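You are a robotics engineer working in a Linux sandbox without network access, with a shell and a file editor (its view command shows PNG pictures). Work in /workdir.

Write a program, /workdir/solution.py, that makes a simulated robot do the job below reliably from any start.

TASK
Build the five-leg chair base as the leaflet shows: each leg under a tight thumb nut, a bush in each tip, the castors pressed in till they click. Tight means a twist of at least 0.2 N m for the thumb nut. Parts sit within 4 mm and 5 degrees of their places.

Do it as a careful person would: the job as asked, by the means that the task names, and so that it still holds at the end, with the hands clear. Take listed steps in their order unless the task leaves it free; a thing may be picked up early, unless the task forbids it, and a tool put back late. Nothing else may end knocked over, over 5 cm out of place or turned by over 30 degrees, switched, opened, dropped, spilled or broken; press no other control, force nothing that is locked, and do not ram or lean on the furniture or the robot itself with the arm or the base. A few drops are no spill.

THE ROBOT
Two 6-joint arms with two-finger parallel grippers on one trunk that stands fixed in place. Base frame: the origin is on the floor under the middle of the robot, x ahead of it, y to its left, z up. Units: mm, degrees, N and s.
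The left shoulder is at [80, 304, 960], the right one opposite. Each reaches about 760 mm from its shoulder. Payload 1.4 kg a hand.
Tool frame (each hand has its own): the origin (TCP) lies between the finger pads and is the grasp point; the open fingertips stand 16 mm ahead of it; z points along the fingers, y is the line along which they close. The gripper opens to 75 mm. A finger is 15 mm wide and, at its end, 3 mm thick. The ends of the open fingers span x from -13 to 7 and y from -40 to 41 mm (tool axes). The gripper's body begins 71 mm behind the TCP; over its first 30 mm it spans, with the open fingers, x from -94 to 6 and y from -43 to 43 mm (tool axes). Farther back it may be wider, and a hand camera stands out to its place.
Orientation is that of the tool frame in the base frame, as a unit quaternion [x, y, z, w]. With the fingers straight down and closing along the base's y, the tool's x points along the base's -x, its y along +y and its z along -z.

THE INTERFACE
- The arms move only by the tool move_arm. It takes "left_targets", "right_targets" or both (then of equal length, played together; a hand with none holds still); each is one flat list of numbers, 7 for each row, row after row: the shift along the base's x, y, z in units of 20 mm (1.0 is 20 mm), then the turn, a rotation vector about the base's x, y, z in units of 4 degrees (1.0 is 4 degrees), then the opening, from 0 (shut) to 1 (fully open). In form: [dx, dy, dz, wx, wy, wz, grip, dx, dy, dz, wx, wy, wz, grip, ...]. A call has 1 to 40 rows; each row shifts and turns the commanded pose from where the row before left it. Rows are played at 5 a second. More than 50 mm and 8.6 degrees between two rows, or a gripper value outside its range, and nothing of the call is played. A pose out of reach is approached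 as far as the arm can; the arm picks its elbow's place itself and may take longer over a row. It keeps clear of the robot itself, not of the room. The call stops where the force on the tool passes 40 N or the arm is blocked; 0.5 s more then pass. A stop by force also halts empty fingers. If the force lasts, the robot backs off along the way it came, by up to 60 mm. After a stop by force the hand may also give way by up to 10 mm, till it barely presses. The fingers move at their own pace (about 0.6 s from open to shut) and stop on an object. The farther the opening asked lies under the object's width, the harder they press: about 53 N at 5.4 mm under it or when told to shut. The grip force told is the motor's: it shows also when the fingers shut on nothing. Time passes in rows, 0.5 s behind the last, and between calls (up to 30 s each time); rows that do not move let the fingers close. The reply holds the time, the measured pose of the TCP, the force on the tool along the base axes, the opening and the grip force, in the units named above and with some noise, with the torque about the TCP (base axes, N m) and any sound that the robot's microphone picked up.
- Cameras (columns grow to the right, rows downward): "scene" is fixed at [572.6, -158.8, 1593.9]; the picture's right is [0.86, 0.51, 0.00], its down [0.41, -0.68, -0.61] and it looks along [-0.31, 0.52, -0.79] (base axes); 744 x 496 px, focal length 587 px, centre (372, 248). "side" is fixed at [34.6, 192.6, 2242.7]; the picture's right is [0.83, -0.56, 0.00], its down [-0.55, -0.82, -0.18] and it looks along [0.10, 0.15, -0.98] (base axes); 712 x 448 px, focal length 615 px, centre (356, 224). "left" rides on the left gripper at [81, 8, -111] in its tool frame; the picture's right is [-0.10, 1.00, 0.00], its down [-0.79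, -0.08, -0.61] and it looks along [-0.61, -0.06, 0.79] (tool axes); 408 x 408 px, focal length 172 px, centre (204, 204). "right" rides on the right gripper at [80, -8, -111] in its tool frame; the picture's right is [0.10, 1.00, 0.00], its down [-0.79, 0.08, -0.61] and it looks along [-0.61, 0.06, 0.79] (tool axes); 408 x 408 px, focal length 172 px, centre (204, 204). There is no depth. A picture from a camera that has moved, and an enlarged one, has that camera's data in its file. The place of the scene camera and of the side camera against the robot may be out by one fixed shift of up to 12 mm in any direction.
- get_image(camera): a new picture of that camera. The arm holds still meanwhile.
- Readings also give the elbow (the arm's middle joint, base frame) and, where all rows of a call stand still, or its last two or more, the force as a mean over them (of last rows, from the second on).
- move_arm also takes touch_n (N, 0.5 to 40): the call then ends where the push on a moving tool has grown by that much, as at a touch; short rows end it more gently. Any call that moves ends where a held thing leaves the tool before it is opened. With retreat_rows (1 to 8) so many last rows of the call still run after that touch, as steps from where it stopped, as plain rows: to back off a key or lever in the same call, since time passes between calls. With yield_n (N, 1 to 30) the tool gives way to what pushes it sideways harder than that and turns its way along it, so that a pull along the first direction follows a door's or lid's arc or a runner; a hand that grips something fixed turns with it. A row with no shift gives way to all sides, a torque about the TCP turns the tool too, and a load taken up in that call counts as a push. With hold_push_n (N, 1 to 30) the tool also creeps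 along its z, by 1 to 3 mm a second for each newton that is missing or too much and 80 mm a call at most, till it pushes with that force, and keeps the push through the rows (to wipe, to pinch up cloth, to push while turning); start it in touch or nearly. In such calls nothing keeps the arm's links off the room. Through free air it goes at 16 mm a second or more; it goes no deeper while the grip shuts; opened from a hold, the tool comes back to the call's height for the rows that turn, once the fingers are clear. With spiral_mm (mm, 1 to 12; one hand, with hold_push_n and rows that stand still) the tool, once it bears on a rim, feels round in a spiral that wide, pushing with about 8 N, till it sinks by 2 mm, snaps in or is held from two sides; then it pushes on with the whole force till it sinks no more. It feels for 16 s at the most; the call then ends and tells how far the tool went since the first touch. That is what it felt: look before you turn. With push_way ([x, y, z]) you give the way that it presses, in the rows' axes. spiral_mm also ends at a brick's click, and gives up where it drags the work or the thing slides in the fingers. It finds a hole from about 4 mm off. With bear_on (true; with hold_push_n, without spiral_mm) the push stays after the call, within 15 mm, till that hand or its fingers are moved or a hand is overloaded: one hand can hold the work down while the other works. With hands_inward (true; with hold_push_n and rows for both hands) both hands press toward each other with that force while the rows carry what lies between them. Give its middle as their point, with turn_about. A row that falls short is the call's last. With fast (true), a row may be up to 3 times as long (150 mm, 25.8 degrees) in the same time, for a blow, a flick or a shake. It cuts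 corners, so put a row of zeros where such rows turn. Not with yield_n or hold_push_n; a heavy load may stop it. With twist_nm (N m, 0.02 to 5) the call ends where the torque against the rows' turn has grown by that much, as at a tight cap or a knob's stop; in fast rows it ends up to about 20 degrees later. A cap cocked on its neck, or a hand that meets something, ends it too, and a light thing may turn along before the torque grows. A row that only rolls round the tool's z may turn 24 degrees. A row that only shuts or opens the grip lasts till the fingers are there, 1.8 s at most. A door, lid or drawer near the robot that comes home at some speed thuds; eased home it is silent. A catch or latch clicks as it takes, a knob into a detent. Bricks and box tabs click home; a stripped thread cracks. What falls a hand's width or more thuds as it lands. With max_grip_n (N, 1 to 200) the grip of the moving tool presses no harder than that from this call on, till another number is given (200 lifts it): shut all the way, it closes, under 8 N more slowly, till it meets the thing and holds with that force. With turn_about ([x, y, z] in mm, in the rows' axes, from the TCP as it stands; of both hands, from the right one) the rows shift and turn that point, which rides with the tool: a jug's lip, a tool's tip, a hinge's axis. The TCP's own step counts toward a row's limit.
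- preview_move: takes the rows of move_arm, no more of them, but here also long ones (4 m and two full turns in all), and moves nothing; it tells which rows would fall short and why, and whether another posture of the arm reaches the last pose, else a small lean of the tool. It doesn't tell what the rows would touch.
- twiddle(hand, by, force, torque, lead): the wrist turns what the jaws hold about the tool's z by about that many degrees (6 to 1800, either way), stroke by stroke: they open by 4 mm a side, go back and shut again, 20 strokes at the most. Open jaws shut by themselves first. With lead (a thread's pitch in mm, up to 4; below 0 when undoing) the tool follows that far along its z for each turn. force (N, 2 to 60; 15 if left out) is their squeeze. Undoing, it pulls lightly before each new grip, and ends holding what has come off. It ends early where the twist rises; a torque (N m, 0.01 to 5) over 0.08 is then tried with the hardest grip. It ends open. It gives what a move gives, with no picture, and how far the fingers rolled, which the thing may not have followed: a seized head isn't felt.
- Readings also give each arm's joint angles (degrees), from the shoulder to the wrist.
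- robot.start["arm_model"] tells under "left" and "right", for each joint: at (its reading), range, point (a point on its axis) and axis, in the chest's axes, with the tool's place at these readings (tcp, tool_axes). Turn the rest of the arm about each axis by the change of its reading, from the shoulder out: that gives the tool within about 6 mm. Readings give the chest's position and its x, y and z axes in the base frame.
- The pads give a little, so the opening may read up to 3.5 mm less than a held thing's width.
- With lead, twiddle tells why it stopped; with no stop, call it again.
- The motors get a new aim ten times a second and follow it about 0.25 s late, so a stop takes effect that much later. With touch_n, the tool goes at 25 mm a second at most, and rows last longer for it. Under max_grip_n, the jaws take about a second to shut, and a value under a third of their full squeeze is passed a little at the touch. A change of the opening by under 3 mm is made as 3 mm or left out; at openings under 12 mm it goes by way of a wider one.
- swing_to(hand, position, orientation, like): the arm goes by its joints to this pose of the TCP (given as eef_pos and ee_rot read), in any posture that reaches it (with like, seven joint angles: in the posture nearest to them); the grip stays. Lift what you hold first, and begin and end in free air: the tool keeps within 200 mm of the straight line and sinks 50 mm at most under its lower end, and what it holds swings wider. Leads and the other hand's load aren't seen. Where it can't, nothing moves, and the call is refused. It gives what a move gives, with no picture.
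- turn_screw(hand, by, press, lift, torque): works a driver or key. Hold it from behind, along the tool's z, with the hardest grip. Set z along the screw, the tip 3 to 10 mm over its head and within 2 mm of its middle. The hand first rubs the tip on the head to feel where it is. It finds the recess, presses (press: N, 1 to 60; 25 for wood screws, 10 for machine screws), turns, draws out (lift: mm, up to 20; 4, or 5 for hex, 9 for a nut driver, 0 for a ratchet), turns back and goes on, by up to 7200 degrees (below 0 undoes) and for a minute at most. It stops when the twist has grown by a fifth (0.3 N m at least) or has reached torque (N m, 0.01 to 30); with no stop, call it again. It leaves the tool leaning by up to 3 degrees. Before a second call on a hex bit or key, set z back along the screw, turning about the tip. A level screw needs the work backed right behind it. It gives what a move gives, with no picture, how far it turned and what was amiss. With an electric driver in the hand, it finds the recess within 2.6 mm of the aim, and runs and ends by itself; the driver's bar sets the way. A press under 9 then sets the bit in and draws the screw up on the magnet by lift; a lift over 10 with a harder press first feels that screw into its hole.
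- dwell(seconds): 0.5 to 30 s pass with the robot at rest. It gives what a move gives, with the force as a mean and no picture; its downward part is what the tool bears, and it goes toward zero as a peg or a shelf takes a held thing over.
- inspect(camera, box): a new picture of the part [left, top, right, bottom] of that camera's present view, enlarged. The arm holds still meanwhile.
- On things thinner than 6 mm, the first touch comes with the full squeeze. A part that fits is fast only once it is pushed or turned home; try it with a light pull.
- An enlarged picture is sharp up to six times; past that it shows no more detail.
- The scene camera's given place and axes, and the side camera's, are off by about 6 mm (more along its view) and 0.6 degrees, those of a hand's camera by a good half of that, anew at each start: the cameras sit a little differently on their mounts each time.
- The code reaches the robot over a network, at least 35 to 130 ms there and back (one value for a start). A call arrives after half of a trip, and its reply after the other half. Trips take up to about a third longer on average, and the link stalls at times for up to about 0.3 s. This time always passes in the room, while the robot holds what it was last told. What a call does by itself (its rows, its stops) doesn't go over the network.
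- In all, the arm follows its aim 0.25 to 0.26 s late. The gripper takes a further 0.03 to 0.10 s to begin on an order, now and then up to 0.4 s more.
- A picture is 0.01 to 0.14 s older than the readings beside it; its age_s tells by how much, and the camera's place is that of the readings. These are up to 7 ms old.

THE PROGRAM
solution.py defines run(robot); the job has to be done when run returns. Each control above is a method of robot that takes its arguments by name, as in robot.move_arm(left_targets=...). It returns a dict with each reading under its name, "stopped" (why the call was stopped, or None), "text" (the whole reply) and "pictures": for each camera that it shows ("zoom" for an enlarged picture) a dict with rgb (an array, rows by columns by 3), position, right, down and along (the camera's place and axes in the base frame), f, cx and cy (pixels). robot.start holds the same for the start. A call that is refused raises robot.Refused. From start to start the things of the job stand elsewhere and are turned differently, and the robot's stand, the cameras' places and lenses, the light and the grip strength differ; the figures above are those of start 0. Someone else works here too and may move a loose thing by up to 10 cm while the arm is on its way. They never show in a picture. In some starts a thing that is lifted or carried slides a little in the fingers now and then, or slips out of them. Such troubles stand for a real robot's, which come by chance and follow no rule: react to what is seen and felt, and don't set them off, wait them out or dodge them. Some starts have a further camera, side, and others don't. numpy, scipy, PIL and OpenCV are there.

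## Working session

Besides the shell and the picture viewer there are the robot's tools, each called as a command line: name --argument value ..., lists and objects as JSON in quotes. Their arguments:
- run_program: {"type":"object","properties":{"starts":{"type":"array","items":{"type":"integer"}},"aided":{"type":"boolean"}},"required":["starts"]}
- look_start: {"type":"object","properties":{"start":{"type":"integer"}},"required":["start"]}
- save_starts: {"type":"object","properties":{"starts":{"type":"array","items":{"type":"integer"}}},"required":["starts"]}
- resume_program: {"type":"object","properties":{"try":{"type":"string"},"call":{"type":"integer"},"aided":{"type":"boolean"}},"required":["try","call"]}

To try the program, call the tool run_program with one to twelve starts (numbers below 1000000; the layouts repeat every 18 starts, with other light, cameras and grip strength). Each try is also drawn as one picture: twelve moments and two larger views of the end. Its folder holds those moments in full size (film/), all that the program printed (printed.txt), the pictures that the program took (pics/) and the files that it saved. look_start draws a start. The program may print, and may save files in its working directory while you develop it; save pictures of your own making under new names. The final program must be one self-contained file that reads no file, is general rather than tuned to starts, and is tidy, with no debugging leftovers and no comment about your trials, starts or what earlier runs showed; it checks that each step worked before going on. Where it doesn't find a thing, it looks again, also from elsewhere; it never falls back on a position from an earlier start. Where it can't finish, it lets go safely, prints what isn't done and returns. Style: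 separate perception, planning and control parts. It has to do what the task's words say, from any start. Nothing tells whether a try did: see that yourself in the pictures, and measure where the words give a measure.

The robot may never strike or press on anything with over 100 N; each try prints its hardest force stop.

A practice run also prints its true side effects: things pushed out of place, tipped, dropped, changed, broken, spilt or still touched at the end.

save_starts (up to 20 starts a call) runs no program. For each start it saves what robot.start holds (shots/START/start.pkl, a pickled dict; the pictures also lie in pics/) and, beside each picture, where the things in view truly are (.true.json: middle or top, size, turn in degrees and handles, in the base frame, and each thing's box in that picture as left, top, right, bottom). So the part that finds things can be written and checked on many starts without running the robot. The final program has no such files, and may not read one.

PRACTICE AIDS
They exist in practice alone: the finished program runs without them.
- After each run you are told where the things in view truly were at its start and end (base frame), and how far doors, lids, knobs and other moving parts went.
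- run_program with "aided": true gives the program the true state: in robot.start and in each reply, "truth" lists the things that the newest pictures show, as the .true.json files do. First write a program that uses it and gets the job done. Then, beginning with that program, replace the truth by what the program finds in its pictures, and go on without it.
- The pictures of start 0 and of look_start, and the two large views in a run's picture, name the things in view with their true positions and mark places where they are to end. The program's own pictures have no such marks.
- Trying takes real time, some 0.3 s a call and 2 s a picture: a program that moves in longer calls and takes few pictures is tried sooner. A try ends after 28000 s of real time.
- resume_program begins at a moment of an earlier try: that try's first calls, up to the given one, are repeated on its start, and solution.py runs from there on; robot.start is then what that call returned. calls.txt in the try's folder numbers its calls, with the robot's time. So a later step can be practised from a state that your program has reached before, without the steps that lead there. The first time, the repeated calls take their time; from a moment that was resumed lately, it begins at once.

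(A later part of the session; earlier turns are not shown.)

```bash
cd /workdir; cat m/20_models.py m/25_errors.py
```

```text
# =============================================================================
# Models of the parts
# =============================================================================

BOARD_HALF = np.array([205.0, 450.0])
BOARD_THICKNESS = 9.0
RACK_HEIGHT = 25.0
RACK_HOLES = [(-165.0 + 76 * k, -380.0, RACK_HEIGHT) for k in range(5)]
PEGS = [(-165.0 + 76 * k, -310.0, 0.0) for k in range(5)]
STUD_RADIUS = 58.0          # from the middle of the hub
STUD_TOP = 60.0
PAD_RADIUS = 185.0
CHANNEL_FLOOR = 26.0
LEG_HEIGHT = 22.0
LEG_HOLE, LEG_SOCKET = -60.7, 69.3
SOCKET_RADIUS = STUD_RADIUS - LEG_HOLE + LEG_SOCKET
NUT_COLLAR, NUT_HEIGHT = 6.0, 16.0
BUSH_BODY, BUSH_HEIGHT = 16.0, 22.0
CASTOR_STEM = 21.2
CASTOR_AXLE = np.array([16.8, 0.0, 30.7])
WHEEL_RADIUS, WHEEL_FACE = 24.9, 24.4


class Shape:
    """Solids of a part, and the edges by which it shows in a picture.

    A solid is a pose, half sizes and a flag: a box, or a cylinder along z.
    An outline is the pair of lines at which the side of a cylinder turns away.
    """

    def __init__(self):
        self.solids, self.outlines = [], []
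        self.points, self.tangents = np.zeros((0, 3)), np.zeros((0, 3))
        self.frame = np.eye(4)

    def _edge(self, points, tangents):
        self.points = np.r_[self.points, transform(self.frame, points)]
        self.tangents = np.r_[self.tangents, tangents @ self.frame[:3, :3].T]

    def line(self, start, end, count):
        start, end = np.array(start, float), np.array(end, float)
        shares = np.linspace(0, 1, count + 2)[1:-1, None]
        self._edge(start + shares * (end - start), np.tile(unit(end - start), (count, 1)))

    def circle(self, x, z, radius, count, arc=(0, 360)):
        angles = np.radians(arc[0] + (np.arange(count) + 0.5) * (arc[1] - arc[0]) / count)
        cos, sin, zero = np.cos(angles), np.sin(angles), np.zeros(count)
        self._edge(np.c_[x + radius * cos, radius * sin, z + zero], np.c_[-sin, cos, zero])

    def circles(self, x, rows):
        """Circles round one axis; a row is a height, a radius and a number of points."""
        for row in rows:
            self.circle(x, *row)

    def outline(self, x, z_range, radius, count):
        for z in np.linspace(*z_range, count + 2)[1:-1]:
            self.outlines.append(np.r_[transform(self.frame, [x, 0, z]), self.frame[:3, 2], radius])

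    def block(self, x_range, y_range, z_range):
        low, high = np.array([x_range, y_range, z_range], float).T
        self.solids.append((self.frame @ shift(*(low + high) / 2), (high - low) / 2, False))

    def rod(self, x, z_range, radius):
        half = np.array([radius, radius, (z_range[1] - z_range[0]) / 2])
        self.solids.append((self.frame @ shift(x, 0, sum(z_range) / 2), half, True))

    def box(self, x_range, y_range, z_range, counts):
        self.block(x_range, y_range, z_range)
        for y, z in itertools.product(y_range, z_range):
            self.line([x_range[0], y, z], [x_range[1], y, z], counts[0])
        for x, z in itertools.product(x_range, z_range):
            self.line([x, y_range[0], z], [x, y_range[1], z], counts[1])
        for x, y in itertools.product(x_range, y_range):
            self.line([x, y, z_range[0]], [x, y, z_range[1]], counts[2])

    def cylinder(self, x, z_range, radius, count, outline_count=3):
        self.rod(x, z_range, radius)
        self.outline(x, z_range, radius, outline_count)
        for z in z_range:
            self.circle(x, z, radius, count)

    def edges(self, eye):
        """Edge points and their tangents as seen from one or many eyes (in the shape's frame)."""
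        outlines = np.reshape(self.outlines, (-1, 7))
        centres, axes, radii = outlines[:, :3], outlines[:, 3:6], outlines[:, 6:]
        across = eye[..., None, :] - centres
        across -= axes * (across * axes).sum(-1, keepdims=True)
        cos = np.minimum(radii / np.maximum(length(across), 1e-6)[..., None], 1.0)
        middle = centres + radii * cos * unit(across)
        aside = radii * np.sqrt(1 - cos ** 2) * np.cross(axes, unit(across))
        fixed = np.broadcast_to(self.points, eye.shape[:-1] + self.points.shape)
        return np.concatenate([fixed, middle + aside, middle - aside], -2), np.r_[self.tangents, axes, axes]


def board_shape():
    """The board with its rack, label and pegs; the origin is the middle of its top."""
    shape = Shape()
    x, y = BOARD_HALF
    shape.box((-x, x), (-y, y), (-BOARD_THICKNESS, 0), (40, 90, 0))
    shape.box((-185, 159), (-395, -365), (0, RACK_HEIGHT), (36, 5, 3))
    shape.block((-202, -186), (320, 440), (-1, 0.1))
    for hole, peg in zip(RACK_HOLES, PEGS):
        shape.frame = shift(*hole)
        shape.circle(0, 0, 5.6, 10)
        shape.frame = shift(*peg)
        shape.cylinder(0, (0, 9), 4.8, 8, 2)
    return shape


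def hub_shape():
    """The hub on its star-shaped jig; the origin lies under its middle."""
    shape = Shape()
    for k in range(5):
        shape.frame = turn_z(72 * k)
        shape.block((30, 200), (-22, 22), (4, 15))
        shape.box((172.4, 197.7), (-18.7, 18.7), (15, 25.5), (5, 6, 2))
        shape.block((30, 87.5), (-16.6, 16.6), (15, CHANNEL_FLOOR))
        for z in (15, CHANNEL_FLOOR):
            shape.line([87.5, -16.6, z], [87.5, 16.6, z], 5)
        for side in (-1, 1):
            shape.block((34, 87.5), sorted((13.1 * side, 16.6 * side)), (CHANNEL_FLOOR, 38))
            for z in (4.3, 15):
                shape.line([50, 21.9 * side, z], [200, 21.9 * side, z], 10)
            shape.line([45, 16.6 * side, 15], [87.5, 16.6 * side, 15], 5)
            shape.line([34, 16.6 * side, 38], [87.5, 16.6 * side, 38], 7)
            shape.line([87.5, 16.6 * side, 15], [87.5, 16.6 * side, 38], 3)
        shape.rod(STUD_RADIUS, (CHANNEL_FLOOR, STUD_TOP - 1), 3.9)
        shape.outline(STUD_RADIUS, (CHANNEL_FLOOR, STUD_TOP - 2), 3.9, 7)
        shape.circle(STUD_RADIUS, STUD_TOP, 2.95, 6)
        shape.circle(0, CHANNEL_FLOOR - 0.3, 46, 3, (22, 50))
    shape.frame = np.eye(4)
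    shape.rod(0, (0, 15), 56)
    shape.rod(0, (15, CHANNEL_FLOOR), 46)
    shape.rod(0, (CHANNEL_FLOOR, 47.4), 29.5)
    shape.circles(0, [(47.4, 29.5, 36), (47.4, 25.2, 36)])
    return shape


def leg_shape():
    """A leg along x with the socket at +x; the origin is under its middle."""
    shape = Shape()
    shape.block((-83.5, LEG_SOCKET), (-12.4, 12.4), (0, LEG_HEIGHT))
    shape.rod(LEG_SOCKET, (0, LEG_HEIGHT), 14.4)
    shape.outline(LEG_SOCKET, (0, LEG_HEIGHT), 14.4, 4)
    for z in (0.2, LEG_HEIGHT - 0.2):
        for y in (-12.4, 12.4):
            shape.line([-83.5, y, z], [61, y, z], 18)
        shape.line([-83.5, -12.4, z], [-83.5, 12.4, z], 6)
        shape.circle(LEG_SOCKET, z, 14.4, 18, (-120, 120))
    for y in (-12.4, 12.4):
        shape.line([-83.5, y, 0], [-83.5, y, LEG_HEIGHT], 4)
    shape.circles(LEG_HOLE, [(0.6, 4.55, 14), (LEG_HEIGHT - 0.6, 4.55, 14)])
    shape.circle(LEG_SOCKET, LEG_HEIGHT - 0.9, 8.58, 24)
    return shape


def nut_shape():
    """A thumb nut, collar down; the origin is the middle of its foot."""
    shape = Shape()
    shape.rod(0, (NUT_COLLAR, NUT_HEIGHT), 13.2)
    shape.outline(0, (NUT_COLLAR, NUT_HEIGHT), 13.35, 4)
    shape.cylinder(0, (0, NUT_COLLAR), 8.5, 12, 2)
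    shape.circles(0, [(NUT_HEIGHT, 12.4, 18), (15.4, 12.95, 18), (6.5, 13.37, 28),
                      (NUT_HEIGHT, 4.98, 10), (15.33, 4.37, 10), (0.6, 4.4, 14)])
    return shape


def bush_shape():
    """A bush, flange up; the origin is the middle of its foot."""
    shape = Shape()
    shape.rod(0, (BUSH_BODY, BUSH_HEIGHT), 12.03)
    shape.outline(0, (BUSH_BODY, BUSH_HEIGHT), 12.03, 2)
    shape.rod(0, (0, BUSH_BODY), 8.34)
    shape.outline(0, (1, BUSH_BODY), 8.34, 6)
    shape.circles(0, [(BUSH_HEIGHT, 11.64, 18), (21.53, 12.03, 18), (16.3, 12.03, 28), (0.9, 8.34, 22),
                      (BUSH_HEIGHT, 6.78, 12), (20.76, 5.54, 12), (0, 5.54, 16)])
    return shape


def wheels_shape(centre=(0, 0, 0)):
    """The twin wheels of a castor and the hood between them, round their centre, the axle along y."""
    shape = Shape()
    for side in (-1, 1):
        shape.frame = shift(*centre) @ turn_x(90 * side)
        shape.rod(0, (9.7, WHEEL_FACE), WHEEL_RADIUS - 0.8)
        shape.outline(0, (11, 23), WHEEL_RADIUS, 3)
        shape.rod(0, (0, 5.7), 20.9)
        shape.outline(0, (0, 5.7), 20.9, 2)
        shape.circles(0, [(9.7, 24.15, 32), (WHEEL_FACE, 22.9, 32), (WHEEL_FACE, 16.5, 16), (5.7, 20.9, 24)])
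    shape.frame = np.eye(4)
    return shape


def castor_shape():
    """A castor, stem down and axle along y; the origin is the root of the stem."""
    shape = wheels_shape(CASTOR_AXLE)
    shape.rod(0, (-CASTOR_STEM, 0), 5.4)
    shape.outline(0, (-CASTOR_STEM + 2, 0), 5.4, 8)
    shape.rod(0, (1.8, 33.7), 9)
    shape.outline(0, (1.8, 33.7), 9, 8)
    shape.circles(0, [(-CASTOR_STEM, 4.4, 10), (-16.1, 5.4, 8), (0, 7.4, 10), (1.8, 9, 16), (33.7, 9, 16)])
    return shape


def leaflet_shape():
    """The leaflet, leaning back toward +x; the origin is the middle of its lower edge."""
    shape = Shape()
    shape.block((0, 130), (-211, 211), (0, 2))
    shape.frame = turn_y(31)
    shape.block((0, 3), (-211, 211), (0, 308))
    corners = [(0, -211, 0), (0, 211, 0), (0, 211, 308), (0, -211, 308)]
    for start, end in zip(corners, corners[1:] + corners[:1]):
        shape.line(start, end, 30)
    return shape


def mount_shape():
    """The robot's own plate, mast and shoulders (base frame)."""
    shape = Shape()
    shape.block((-72, 170), (-432, 432), (815, 883))
    shape.rod(-45, (883, 1500), 35)
    for y in (-300, 300):
        shape.frame = shift(y=y)
        shape.rod(60, (883, 1200), 55)
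    return shape


def offside_shape():
    """The table beyond the legs' end of the board, which is not surveyed (board's frame)."""
    shape = Shape()
    shape.block((-300, 300), (BOARD_HALF[1] + 25, 900), (0, 55))
    return shape


SHAPES = {"board": board_shape(), "hub": hub_shape(), "leg": leg_shape(), "nut": nut_shape(),
          "bush": bush_shape(), "castor": castor_shape(), "wheels": wheels_shape(),
          "leaflet": leaflet_shape(), "mount": mount_shape(), "offside": offside_shape()}


class Body:
    """A thing in the room: its kind and its pose."""

    def __init__(self, kind, pose, shape=None):
        self.kind, self.shape, self.pose = kind, shape or SHAPES[kind], np.array(pose)
        self.merit = self.support = 0.0         # how clearly it was seen

    @property
    def position(self):
        return self.pose[:3, 3]

    def points(self):
        return transform(self.pose, self.shape.points)

    def solids(self):
        return [(self.pose @ pose, half, is_round) for pose, half, is_round in self.shape.solids]


# =============================================================================
# Model of the arms
# =============================================================================

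MIRROR = {"left": -1, "right": 1}
JOINT_LOW = np.array([-145.0, -85.0, 23.0, -87.0, 4.0, -117.0])     # the elbow is kept a little bent
JOINT_HIGH = np.array([145.0, 116.0, 172.0, 87.0, 176.0, 117.0])
STRETCHED = 36.0            # with the elbow straighter than this, friction reads as a large force
UPPER_ARM, FOREARM, WRIST_LINK = 264.0, (-60.0, 245.0), 74.0
WRIST_TO_TCP = np.array([44.0, 0.0, 166.3])
FINGERTIP = 16.0
FULL_OPENING = 75.0
FINGERS_DOWN = turn_y(180)


def shoulder(side):
    return np.array([60.0, -300.0 * MIRROR[side], 960.0])


def link_poses(side, joints):
    """Poses of the six links and of the tool for one or many sets of joint angles."""
    q, mirror = np.moveaxis(np.asarray(joints, float), -1, 0), MIRROR[side]
    steps = [shift(*shoulder(side)) @ turn_z(mirror * q[0]),
             shift(20) @ turn_y(q[1]),
             shift(z=UPPER_ARM) @ turn_y(q[2]),
             shift(FOREARM[0], 0, FOREARM[1]) @ turn_y(q[3]),
             shift(z=WRIST_LINK) @ turn_x(mirror * (q[4] - 90)),
             turn_z(mirror * q[5]),
             shift(*WRIST_TO_TCP)]
    return list(itertools.accumulate(steps, np.matmul))


def forward(side, joints):
    return link_poses(side, joints)[-1]


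def backward(side, tool):
    """Joint angles for one or many tool poses; where the arm is too short, it is stretched toward them."""
    mirror = MIRROR[side]
    wrist = transform(tool, -WRIST_TO_TCP) - shoulder(side)
    swing = heading(wrist)
    local = turn_z(-swing) @ tool
    lean = -np.degrees(np.arcsin(np.clip(local[..., 1, 2], -1, 1)))
    pitch = np.degrees(np.arctan2(local[..., 0, 2], local[..., 2, 2])) % 360
    roll = heading((inverse(turn_y(pitch) @ turn_x(lean)) @ local)[..., :3, 0])
    out = length(wrist[..., :2]) - 20 - WRIST_LINK * np.sin(np.radians(pitch))
    up = wrist[..., 2] - WRIST_LINK * np.cos(np.radians(pitch))
    forearm = np.hypot(*FOREARM)
    cos = (out ** 2 + up ** 2 - UPPER_ARM ** 2 - forearm ** 2) / (2 * UPPER_ARM * forearm)
    bend = np.arccos(np.clip(cos, -1, 1))
    lift = np.degrees(np.arctan2(out, up)
                      - np.arctan2(forearm * np.sin(bend), UPPER_ARM + forearm * np.cos(bend)))
    elbow = np.degrees(bend + np.arctan2(-FOREARM[0], FOREARM[1]))
    return np.stack([mirror * swing, lift, elbow, pitch - lift - elbow,
                     90 + mirror * lean, mirror * roll], -1)


def within_limits(joints):
    """Joint angles that can be held and leave the tool as nearly as may be where these put it."""
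    too_straight = np.maximum(JOINT_LOW[2] - joints[..., 2:3], 0)
    return np.clip(joints + too_straight * [0, -0.49, 1, -0.51, 0, 0], JOINT_LOW, JOINT_HIGH)


def joint_axes(side, links):
    mirror = MIRROR[side]
    columns = [(2, mirror), (1, 1), (1, 1), (1, 1), (0, mirror), (2, mirror)]
    return np.array([sign * link[..., :3, column] for link, (column, sign) in zip(links, columns)])


def jacobian(side, joints, point=None):
    """Shift of a point on the tool (mm) and turn of the tool (degrees) for a degree of each joint."""
    links = link_poses(side, joints)
    axes = joint_axes(side, links)
    point = links[6][:3, 3] if point is None else point
    levers = point - np.array([link[:3, 3] for link in links[:6]])
    return np.c_[np.radians(np.cross(axes, levers)), axes].T


def gravity_torques(side, joints):
    """Rough torques (N m) that the arm's own weight puts on its joints."""
    links = link_poses(side, joints)
    axes, torques = joint_axes(side, links), np.zeros(np.shape(joints))
    masses = [(1.2, [0, 0, 132]), (1.0, [-50, 0, 122]), (0.45, [-50, 0, 60]), (0.4, [0, 0, 0]),
              (0.7, [5, 0, 75])]
    for index, (mass, centre) in enumerate(masses, 1):
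        place = transform(links[index], centre)
        for joint in range(1, index + 1):
            lever, axis = place - links[joint][..., :3, 3], axes[joint]
            torques[..., joint] += 9.81e-3 * mass * (lever[..., 0] * axis[..., 1] - lever[..., 1] * axis[..., 0])
    return torques


FINGER_PROFILE = [(16, -8, 3), (-12, -30, 7.5), (-36, -58, 18), (-48, -100, 22), (-68, -100, 24)]
FINGER_FRONT = 5.6          # each row above: z, the heel's x and the thickness there


def finger_shape(opening):
    """The outlines of both fingers as the hand's camera sees them (tool frame)."""
    shape = Shape()
    for side in (-1, 1):
        for start, end, count in [((5.6, 3.0, 11), (5.6, 7.0, -12), 10), ((5.5, 9.2, -17.7), (5.6, 15.4, -31.7), 6),
                                  ((3, 0.3, 16), (-6, 0.3, 16), 6), ((-8.5, 0.2, 14), (-18.3, 0.1, 1.2), 6),
                                  ((-18.3, 0.1, 1.2), (-36.4, 1.2, -19.4), 8)]:
            shape.line(*[(x, side * (opening / 2 + y), z) for x, y, z in (start, end)], count)
    return shape


def hand_hulls(opening):
    """The fingers and the gripper's body as convex pieces (corner points in the tool frame)."""
    pieces = []
    for side, pair in itertools.product((-1, 1), zip(FINGER_PROFILE, FINGER_PROFILE[1:])):
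        pieces.append([(x, side * (opening / 2 + y), z) for z, heel, thickness in pair
                       for x in (heel, FINGER_FRONT) for y in (0, thickness)])
    pieces.append(list(itertools.product((-94, 7), (-46, 46), (-90, -60))))
    pieces.append(list(itertools.product((-74, -14), (-31, 31), (-200, -90))))
    return [np.array(piece, float) for piece in pieces]


def finger_points(opening):
    """Points on the fingers' ends, close enough together to test for collisions (tool frame)."""
    levels = np.array([16, 10, 3, -4, -12, -20, -28])
    heels, thicknesses = (np.interp(-levels, -np.array(FINGER_PROFILE)[:, 0], np.array(FINGER_PROFILE)[:, k])
                          for k in (1, 2))
    return np.array([(x, side * (opening / 2 + y), z) for z, heel, thickness in zip(levels, heels, thicknesses)
                     for x in np.linspace(FINGER_FRONT, heel, int((FINGER_FRONT - heel) / 14) + 2)
                     for y in (0, thickness) for side in (-1, 1)])


def hand_points(side, opening):
    """Points on the rest of the hand and round its camera (tool frame)."""
    fingers = [(x, way * (opening / 2 + y), z) for z, heel, thickness in FINGER_PROFILE[2:4]
               for x in np.linspace(FINGER_FRONT, heel, 4) for y in (0, thickness) for way in (-1, 1)]
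    body = itertools.product((-94, -60, -27, 7), (-46, 0, 46), (-66, -100))
    wrist = itertools.product((-85, -3), (-40, 40), (-150, -200))
    ball = unit(np.array([way for way in itertools.product((-1, 0, 1), repeat=3) if any(way)], float))
    return np.r_[fingers, list(body), list(wrist), [80, -8 * MIRROR[side], -111] + 15 * ball, [[45, 0, -111]]]


def arm_hulls(links):
    """Boxes round the links and the hand (corner points in the base frame)."""
    boxes = [(1, (-50, 50), (-50, 50), (-50, 310)), (2, (-105, 45), (-50, 50), (-40, 290)),
             (3, (-95, 45), (-45, 45), (0, 115)), (6, (-105, 10), (-70, 70), (-170, 16)),
             (6, (0, 105), (-30, 30), (-150, -95))]
    return [transform(links[link], list(itertools.product(*ranges))) for link, *ranges in boxes]


class ArmErrors:
    """Where the tool and its camera truly are for given joint readings.

    The values are the shift and turn of the arm's foot, the offsets of the six
    joints, the shift and turn of the camera on its mount, and the sag of the big
    and of the small joints. A sense tells, from -1 to 1, which way each joint last moved.
    """

    LIKELY = np.r_[np.zeros(18), 0.05, 0.45]
    SPREAD = np.r_[[15.0] * 3, [0.7] * 3, [2.0] * 6, [3.5] * 3, [0.5] * 3, 0.03, 0.15]
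    BACKLASH = np.array([0.12, 0.07, 0.04, 0.03, 0.08, 0.06])
    SCATTER = np.diag([0.7] * 3 + [0.12] * 3) ** 2

    def __init__(self, side, stated_mount):
        self.side, self.stated_mount = side, stated_mount
        self.values, self.covariance = self.LIKELY.copy(), np.diag(self.SPREAD ** 2)
        self.sightings = []

    def foot(self, values=None):
        return nudge((self.values if values is None else values)[:6], shoulder(self.side))

    def _deviation(self, values, torques, sense):
        return values[6:12] + np.r_[0, values[[18, 18, 19, 19]], 0] * torques - self.BACKLASH * sense

    def mount(self, values=None):
        values = self.values if values is None else values
        return nudge(values[12:18], self.stated_mount[:3, 3]) @ self.stated_mount

    def links(self, joints, sense=0.0):
        true_joints = joints + self._deviation(self.values, gravity_torques(self.side, joints), sense)
        return self.foot() @ np.array(link_poses(self.side, true_joints))

    def joints_for(self, tool, sense=0.0):
        """The readings at which the tool truly has this pose or these poses."""
        joints = backward(self.side, inverse(self.foot()) @ tool)
        return joints - self._deviation(self.values, gravity_torques(self.side, joints), sense)

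    def _cameras(self, values, joints, sense):
        """Camera poses for rows of readings; a row of NaN stands for the tool's own frame."""
        true_joints = joints + self._deviation(values, gravity_torques(self.side, joints), sense)
        tools = self.foot(values) @ forward(self.side, true_joints)
        return np.where(np.isnan(tools[:, :1, 3:]), np.eye(4), tools) @ self.mount(values)

    def _slopes(self, joints, sense):
        cameras = self._cameras(self.values, joints, sense)
        slopes = [difference(self._cameras(self.values + step, joints, sense), cameras) / step.sum()
                  for step in np.diag(self.SPREAD) * 1e-3]
        return cameras, np.stack(slopes, -1)

    def camera_covariance(self, joints, sense):
        slopes = self._slopes(joints[None], sense[None])[1][0]
        return slopes @ self.covariance @ slopes.T + self.SCATTER

    def learn(self, joints, sense, camera_pose, covariance):
        """Takes in where the camera was found at these readings, and fits all sightings anew."""
        self.sightings.append((joints, sense, camera_pose, np.linalg.inv(4 * covariance + self.SCATTER)))
        joints, sense, found, weights = (np.array(column) for column in zip(*self.sightings))
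        for turn in range(6):
            cameras, slopes = self._slopes(joints, sense)
            misses = difference(found, cameras)
            surprise = np.einsum("ni,nij,nj->n", misses, weights, misses)
            trust = weights / (1 + (turn > 1) * surprise / 15)[:, None, None]
            self.covariance = np.linalg.inv(np.diag(self.SPREAD ** -2)
                                            + np.einsum("nia,nij,njb->ab", slopes, trust, slopes))
            self.values = self.values + self.covariance @ (
                np.einsum("nia,nij,nj->a", slopes, trust, misses) + (self.LIKELY - self.values) / self.SPREAD ** 2)
```

```bash
cd /workdir; cat m/70_looking.py m/80_job.py
```

```text
# =============================================================================
# Control: moving the cameras about and keeping the scene up to date
# =============================================================================

PARKINGS = [{"left": 55, "right": -55}, {"left": 105, "right": -55}, {"left": 5, "right": -100}]
# Poses from which an arm learns its errors: reach, swing, height, roll, tilt, way of the tilt.
TOUR = [(340, 0, 210, 0, 0, 0), (380, 22, 160, -70, 0, 0), (400, -18, 160, 70, 0, 0), (440, 0, 140, 20, 30, 0),
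        (360, 12, 160, -30, 25, -90), (300, -12, 190, 40, 20, 90), (450, 0, 120, -60, 0, 0),
        (560, -8, 170, 0, 35, 0), (330, 0, 120, 0, 0, 0)]
TILE = 300.0


def close_ups(kind, pose):
    """The middles and radii of the close looks that tell the pose of a part."""
    if kind == "leg":
        return [(transform(pose, [x, 0, LEG_HEIGHT / 2]), 34) for x in (LEG_HOLE, LEG_SOCKET)]
    return [(transform(pose, MIDDLES[kind]), SIZES[kind] + 12)]


class Workshop:
    """The robot with its arms and cameras, and what it knows of the scene."""

    def __init__(self, robot):
        pictures = robot.start["pictures"]
        self.robot = robot
        self.arms = {side: Arm(robot, side, pictures[side]) for side in MIRROR}
        self.fixed = {name: (Lens(picture), Camera(stated_camera_pose(picture)))
                      for name, picture in pictures.items() if name not in MIRROR}
        self.parking, self.parked, self.scene = PARKINGS[0], set(), None

    # ---- getting about

    def travel(self, arm, tool, grip=None, rest=2):
        """Takes the tool to a pose by a free route, while the other arm keeps out of the way."""
        self.park(*[other for other in self.arms.values() if other is not arm])
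        self.parked.discard(arm.side)
        self._drive(arm, tool, grip, rest)

    def park(self, *arms):
        for arm in arms:
            if arm.side not in self.parked:
                self._drive(arm, hand_pose(arm.side, 240, self.parking[arm.side], 1010, tilt=5), None, 0)
                self.parked.add(arm.side)

    def _drive(self, arm, tool, grip, rest):
        arm.correction = np.eye(4)
        goal = arm.joints_for(tool)
        if self.scene is None:
            path = joint_line(arm.joints, goal)
        else:
            path = plan_route(arm.errors, arm.joints, goal, arm.points(), self.scene.relief())
        arm.go(path, grip, rest)

    # ---- first finding the work

    def fixed_view(self, name, picture=None):
        """A view of a fixed camera in which the arms are hidden."""
        picture = picture or self.robot.get_image(camera=name)["pictures"][name]
        return self.hide_arms(View(picture, self.fixed[name][1]))

    def hide_arms(self, view, but=None):
        for arm in self.arms.values():
            for corners in arm_hulls(arm.errors.links(arm.joints)) * (arm is not but):
                view.hide(corners, 5)
        return view

    def locate(self):
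        """Finds the hub, the board and the leaflet, parking the arms elsewhere if they hide them."""
        for self.parking in PARKINGS:
            self.parked.clear()
            self.park(*self.arms.values())
            views = [self.fixed_view(name) for name in self.fixed]
            found = [(view, *find_hub(view)) for view in views]
            view, hub, fit = max(found, key=lambda entry: entry[2].hits[entry[1]])
            if fit.support() > 0.6 and fit.seen[hub] > 250:
                board, fit = find_board(view, hub)
                if fit.support() > 0.5:
                    break
        else:
            raise Trouble("the hub and its board were not found")
        board.pose = board.pose @ turn_z(180 * (heading(board.pose[:3, 0]) ** 2 > 110 ** 2))
        hub.pose = shift(z=board.position[2] - hub.position[2]) @ hub.pose
        for other in views:
            if other is not view:
                find_camera(other, [board, hub], loosely(15, 1.5) ** 2)
        self.scene = Scene(board, hub, find_leaflet(views, board))

    def calibrate(self, arm, target):
        """Learns an arm's errors from its camera's views of the board and the hub."""
        scene, good = self.scene, 0
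        away = target - shoulder(arm.side)
        for number, (reach, swing, height, *turns) in enumerate(TOUR * 2):
            again = number >= len(TOUR)
            if again and good >= 7:
                break
            lean = np.clip((length(away[:2]) - 450) / 8, 0, 25) * (reach < 500)
            height += scene.level + 40 * again
            tool = hand_pose(arm.side, reach + 5 * lean, heading(away) + swing, height, *turns)
            tool = nudge(np.r_[0, 0, 0, lean * unit(np.cross(away, UP))], tool[:3, 3]) @ tool
            if scene.relief().gap(tool, arm.points(), 30) < 10:
                continue
            self.travel(arm, tool, FULL_OPENING, 3)
            good += self._sight(arm)
        if good < 4:
            raise Trouble(f"the {arm.side} hand's camera does not make out the board")

    def _sight(self, arm):
        picture, errors, hub = arm.picture(), arm.errors, self.scene.hub
        view = View(picture, Camera(errors.mount()))
        fit = Fit([view], [Body("fingers", np.eye(4), finger_shape(arm.width))], {view.camera: loosely(6, 1)})
        if fit.support() > 0.7:
            errors.learn(np.full(6, np.nan), np.zeros(6), view.camera.pose, fit.covariance(view.camera))
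        view, bodies, screens = arm.view(picture), [self.scene.board, hub], [self.scene.mount]
        self.hide_arms(view, but=arm)
        fit = find_camera(view, bodies, errors.camera_covariance(arm.joints, arm.sense), screens)
        if fit.support() < 0.5 or sum(fit.seen.values()) < 80:
            return False
        fit = Fit([view], bodies, {view.camera: loosely(5, 1), hub: sliding(0.5, 0.1)}, (4, 3, 2, 2), screens)
        errors.learn(arm.joints, arm.sense, view.camera.pose, fit.covariance(view.camera))
        return True

    def get_ready(self):
        self.locate()
        scene, (left, right) = self.scene, self.arms.values()
        self.calibrate(left, scene.hub.position)
        scene.mount.pose = left.errors.foot()
        scene.settle()
        right.errors.values[:3] = left.errors.values[:3]
        self.calibrate(right, transform(scene.board.pose, [-60, -290, 0]))

    # ---- finding the parts

    def tiles(self):
        """Middles of squares that cover the board and the table round it, the likeliest first."""
        places = [(x, y, 0) for y in (-170, -450, 320, 80) for x in (180, -110)]
        return list(transform(self.scene.board.pose, places))

    def survey(self, centres, half=TILE / 2, distance=380.0, asides=(-17, 17), thorough=False):
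        """Finds the loose parts in squares round the centres, from the fixed cameras and the nearer hand's."""
        views = []
        self.park(*self.arms.values())
        for centre, (name, (lens, camera)) in itertools.product(centres, self.fixed.items()):
            box = lens.box_round(transform(inverse(camera.pose), centre), 1.36 * half)
            if box:
                views.append(self.fixed_view(name, self.robot.inspect(camera=name, box=box)["pictures"]["zoom"]))
        for centre, aside in itertools.product(centres, asides):
            arm = min(self.arms.values(), key=lambda arm: length(centre - shoulder(arm.side)))
            tool = lookout(arm, centre, distance, aside, self.scene.relief())
            if tool is not None:
                self.travel(arm, tool, FULL_OPENING)
                wide = self.observe(arm)[0][0]
                views.append(arm.look_at(centre, 1.15 * half, wide.camera) or wide)
        for centre in centres:
            find_parts(views, self.scene, centre, half, thorough)
        self.scene.drop_phantoms()
        self.scene.surveyed = True

    # ---- close looks

    def observe(self, arm, free=None, spots=(), screens=()):
        """Fits the hand's camera and the free bodies to a wide view and to close ones of the spots."""
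        scene, free = self.scene, free or {}
        wide = arm.look()
        views = [wide] + [view for view in (arm.look_at(*spot, wide.camera) for spot in spots) if view]
        freedom = {wide.camera: np.linalg.cholesky(arm.errors.camera_covariance(arm.joints, arm.sense)), **free}
        bodies = list({body: None for body in [scene.board, scene.hub, *free]})
        screens, hub_before = [scene.mount, *scene.bodies(), *screens], scene.hub.pose
        if arm.load:
            screens.append(Body(arm.load.kind, arm.load_pose))
        fit = Fit([wide], bodies, freedom, screens=screens)
        if spots:
            fit = Fit(views, bodies, freedom, (10, 7, 5, 3, 2, 2), screens)
        scene.carry(scene.hub.pose @ inverse(hub_before), but=bodies)
        arm.correct(wide.camera)
        return views, fit

    def recheck(self, arm, part):
        """Looks at a loose part from close by and notes what is truly there; tells whether it is this part."""
        scene, before = self.scene, part.pose
        free = {part: sliding(4, 0 if stands(part.kind, part.pose) else 5)}
        views, _ = self.observe(arm, free, [(middle(part), SIZES[part.kind] + 12)])
        views = views if part.kind == "leg" else views[-1:]
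        scene.loose.remove(part)
        screens = [scene.mount, *scene.bodies()]
        found = refit(views, part, screens)
        if found.support < 0.7:
            floor = Relief(scene.level - BOARD_THICKNESS).plus([scene.board])
            place = transform(before, [LEG_HOLE, 0, 0] if part.kind == "leg" else MIDDLES[part.kind])
            other = identify(views, np.r_[place[:2], floor.top(place)], floor, screens)
            if other and other.merit > 1.15 * found.merit + 5:
                found = other
        if not believable(found, screens):
            return False
        if found.kind == part.kind:
            part.pose, part.merit, part.support = found.pose, max(part.merit, found.merit), found.support
            found = part
        scene.loose.append(found)
        return found is part

    def measure_hold(self, arm, least_support=0.45, guesses=(), views=None):
        """Notes how the part lies in the fingers."""
        views = views or self.observe(arm, spots=close_ups(arm.load.kind, arm.load_pose))[0]
        part = held_part(views, arm.load.kind, arm.tool, list(guesses) or [arm.hold], self.scene.bodies())
        if part.support < least_support:
            raise Trouble(f"the {part.kind} does not show in the fingers")
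        if part.support > 0.45:
            arm.hold = inverse(arm.tool) @ part.pose

    # ---- looks at the hub and its seats

    def watch_seat(self, arm, kind, place):
        """Looks closely at a seat and at the part over it or in it, and refits what bears that seat."""
        scene, seat = self.scene, self.scene.seat(kind, place)
        spots = close_ups(kind, arm.load_pose if arm.load else seat)
        if arm.load and kind != "leg":
            spots = [(transform(seat, TIPS[kind]) + (ENTRY[kind] + 8) * UP, 30)] + spots * (kind == "castor")
        bearers = [scene.fitted[other, place] for other in BEARERS[kind]]
        on_hub = [inverse(scene.hub.pose) @ body.pose for body in bearers]
        free = {scene.hub: sliding(2, 1), **{body: sliding(1.5, body.kind == "leg") for body in bearers}}
        views, fit = self.observe(arm, free, spots, [] if arm.load else [Body(kind, seat)])
        if fit.support(scene.hub) < 0.5:
            self.relocate_hub(arm)
            raise Trouble("the hub is not where it was")
        for body, before in zip(bearers, on_hub):
            if not scene.could_sit(body, place):
                body.pose = scene.hub.pose @ before if body.kind == "leg" else scene.seat(body.kind, place)
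            if arm.load and fit.seen[body] > 60 and fit.support(body) < 0.25:
                raise Trouble(f"the {body.kind} does not show under the {kind}")
        return views

    def examine(self, arm, kind, place):
        """Notes what the empty hand's camera shows in a seat: a fitted part, a loose one, or none."""
        scene, key = self.scene, (kind, place)
        scene.fitted.pop(key, None)
        scene.loose = [part for part in scene.loose if part.kind != kind or scene.place_under(kind, part.pose) != place]
        part = occupant(self.watch_seat(arm, kind, place), scene, kind, place)
        home = scene.is_home(kind, place, part.pose)
        if part.support < (0.4 if home and key in scene.fast else 0.55):
            return None
        if home and (key in scene.fast or kind in ("leg", "bush")):
            scene.fit(part, place)
        else:
            scene.loose.append(part)
        return part

    def visit(self, kind, place):
        """Examines a seat from one side and, unless its part is home, from the other."""
        scene, arm = self.scene, self.arms["left"]
        for aside in (22, -22):
            tool = lookout(arm, transform(scene.seat(kind, place), MIDDLES[kind]), 260, aside, scene.relief())
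            if tool is not None:
                self.travel(arm, tool, FULL_OPENING)
                self.examine(arm, kind, place)
            if (kind, place) in scene.fitted:
                return
        if not any(scene.place_under(kind, part.pose) == place for part in scene.supply(kind)):
            scene.fast.discard((kind, place))
            if kind == "castor":
                self.visit("bush", place)

    def relocate_hub(self, arm):
        """Finds the hub again from the hand above it, first near where it is thought to be."""
        scene, hub, view = self.scene, self.scene.hub, arm.look()
        for steps in (np.arange(-30, 31, 5.0), np.arange(-120, 121, 7.5)):
            x, y, turn = grid(steps, steps, np.arange(-35, 36, 1.5))
            poses = shift(x, y) @ hub.pose @ turn_z(turn)
            found, fit = best_of([view], "hub", poses, sliding(8, 3), 4, scene.loose)
            if fit.support() > (0.4 if scene.fitted else 0.55):
                scene.carry(found.pose @ inverse(hub.pose))
                return self.observe(arm, {hub: sliding(3, 2)})
        raise Trouble("the hub does not show")


# =============================================================================
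# The job
# =============================================================================

class Job:
    """Fits the parts kind by kind, and gets back to a known state after each trouble."""

    MOVES = 30              # at most, for each kind of part
    HUB_SHIFTS = 6
    SEARCHES = [(300.0, (-30, 30)), (240.0, (-35, 0, 35)), (340.0, (-10, 42))]      # distance and angles aside

    def __init__(self, robot):
        self.robot, self.shop = robot, Workshop(robot)
        self.arms = list(self.shop.arms.values())
        self.scene = self.handler = None
        self.failures = []          # tool poses of moves that went wrong
        self.seat = None            # kind and place at which a hand is at work
        self.counts = collections.Counter()

    def do(self):
        shop = self.shop
        shop.get_ready()
        self.scene, self.handler = shop.scene, Handler(shop)
        shop.survey(shop.tiles())
        self.place_hub()
        self.work()
        for place in PLACES:
            if ("castor", place) in self.scene.fitted:
                self.seat = "castor", place
                self.attempt(shop.visit, *self.seat)
        self.work()

    def place_hub(self):
        while self.counts["hub"] < self.HUB_SHIFTS and (way := hub_goal(self.scene)) is not None:
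            self.counts["hub"] += 1
            self.attempt(self.handler.shift_hub, self.shop.arms["left"], way)

    def work(self):
        """Goes on with the first kind of part that is still wanted somewhere, till there is none."""
        while kinds := [kind for kind in ORDER if self.scene.open_places(kind) and self.counts[kind] < self.MOVES]:
            self.counts[kinds[0]] += 1
            self.advance(kinds[0])

    def advance(self, kind):
        places = self.scene.open_places(kind)
        if kind == "castor":
            overhangs = self.scene.overhangs(self.scene.hub.pose)
            places = [place for place in places if overhangs[place] < SAFE_OVERHANG]
            if not places:
                self.place_hub()
        move = choose_move(self.scene, self.arms, kind, places or self.scene.open_places(kind), self.failures)
        if move is None:
            self.search(kind)
        elif not self.attempt(self.carry_out, move):
            self.failures.append(move.tools[0])

    def carry_out(self, move):
        if isinstance(move, Drag):
            return self.handler.drag(move)
        arm, kind = move.arm, move.part.kind
        place = self.scene.place_under(kind, move.part.pose)
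        self.seat = None if place is None else (kind, place)
        guesses = self.handler.grasp(move)
        if not guesses:
            return None
        if self.seat:
            return Seating(self.shop, arm, place, arm.load_pose).finish()
        self.handler.pick_up(arm, guesses)
        move.planner.relief = self.scene.relief()
        place, pose = move.planner.destination(arm)
        if place is None:
            return self.handler.put_down(arm, pose)
        self.seat, seating = (kind, place), Seating(self.shop, arm, place, pose)
        seating.enter()
        return seating.finish()

    def search(self, kind):
        """Looks into the open seats and over the whole table, each time from elsewhere; at last gives the kind up."""
        number = self.counts[kind, "searches"]
        self.counts[kind, "searches"] += 1
        if number == len(self.SEARCHES):
            self.counts[kind] = self.MOVES
            return
        for place in self.scene.open_places(kind):
            self.attempt(self.shop.visit, kind, place)
        if self.scene.open_places(kind):
            self.attempt(self.shop.survey, self.shop.tiles(), TILE / 2, *self.SEARCHES[number], True)

    def attempt(self, step, *arguments):
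        try:
            step(*arguments)
            return True
        except (Trouble, self.robot.Refused) as trouble:
            print(f"trouble: {trouble}")
            self.recover()
            return False
        finally:
            self.seat = None

    def recover(self):
        """Frees the hands, and looks again round where they were and at the seat they worked at."""
        shop, scene = self.shop, self.scene
        places = [np.r_[arm.tool[:2, 3], scene.level] for arm in self.arms if arm.side not in shop.parked]
        for _ in range(4):
            try:
                self.clear_hands()
                if self.seat:
                    shop.visit(*self.seat)
                for half, distance, asides, thorough in ((130, 330, (-17, 17), False), (170, 300, (-32, 32), True)):
                    if not thorough or any(scene.missing(kind) > 0 for kind in ORDER):
                        shop.survey(places, half, distance, asides, thorough)
                return
            except (Trouble, self.robot.Refused) as trouble:
                print(f"trouble: {trouble}")
        raise Trouble("the hands do not get clear")

    def clear_hands(self):
        for arm in self.arms:
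            if arm.side not in self.shop.parked:
                self.handler.get_clear(arm)

    def finish(self):
        """Leaves the hands empty and out of the way, and tells what is not done."""
        with contextlib.suppress(Trouble, self.robot.Refused):
            if any(arm.load for arm in self.arms):
                self.clear_hands()
        with contextlib.suppress(Trouble, self.robot.Refused):
            self.shop.park(*self.arms)
        fitted = collections.Counter(kind for kind, _ in (self.scene.fitted if self.scene else ()))
        for kind in ORDER:
            if fitted[kind] < len(PLACES):
                print(f"not done: {len(PLACES) - fitted[kind]} of the {len(PLACES)} places lack their {kind}")


def run(robot):
    job = Job(robot)
    try:
        job.do()
    except (Trouble, robot.Refused) as trouble:
        print(f"gave up: {trouble}")
    job.finish()
```

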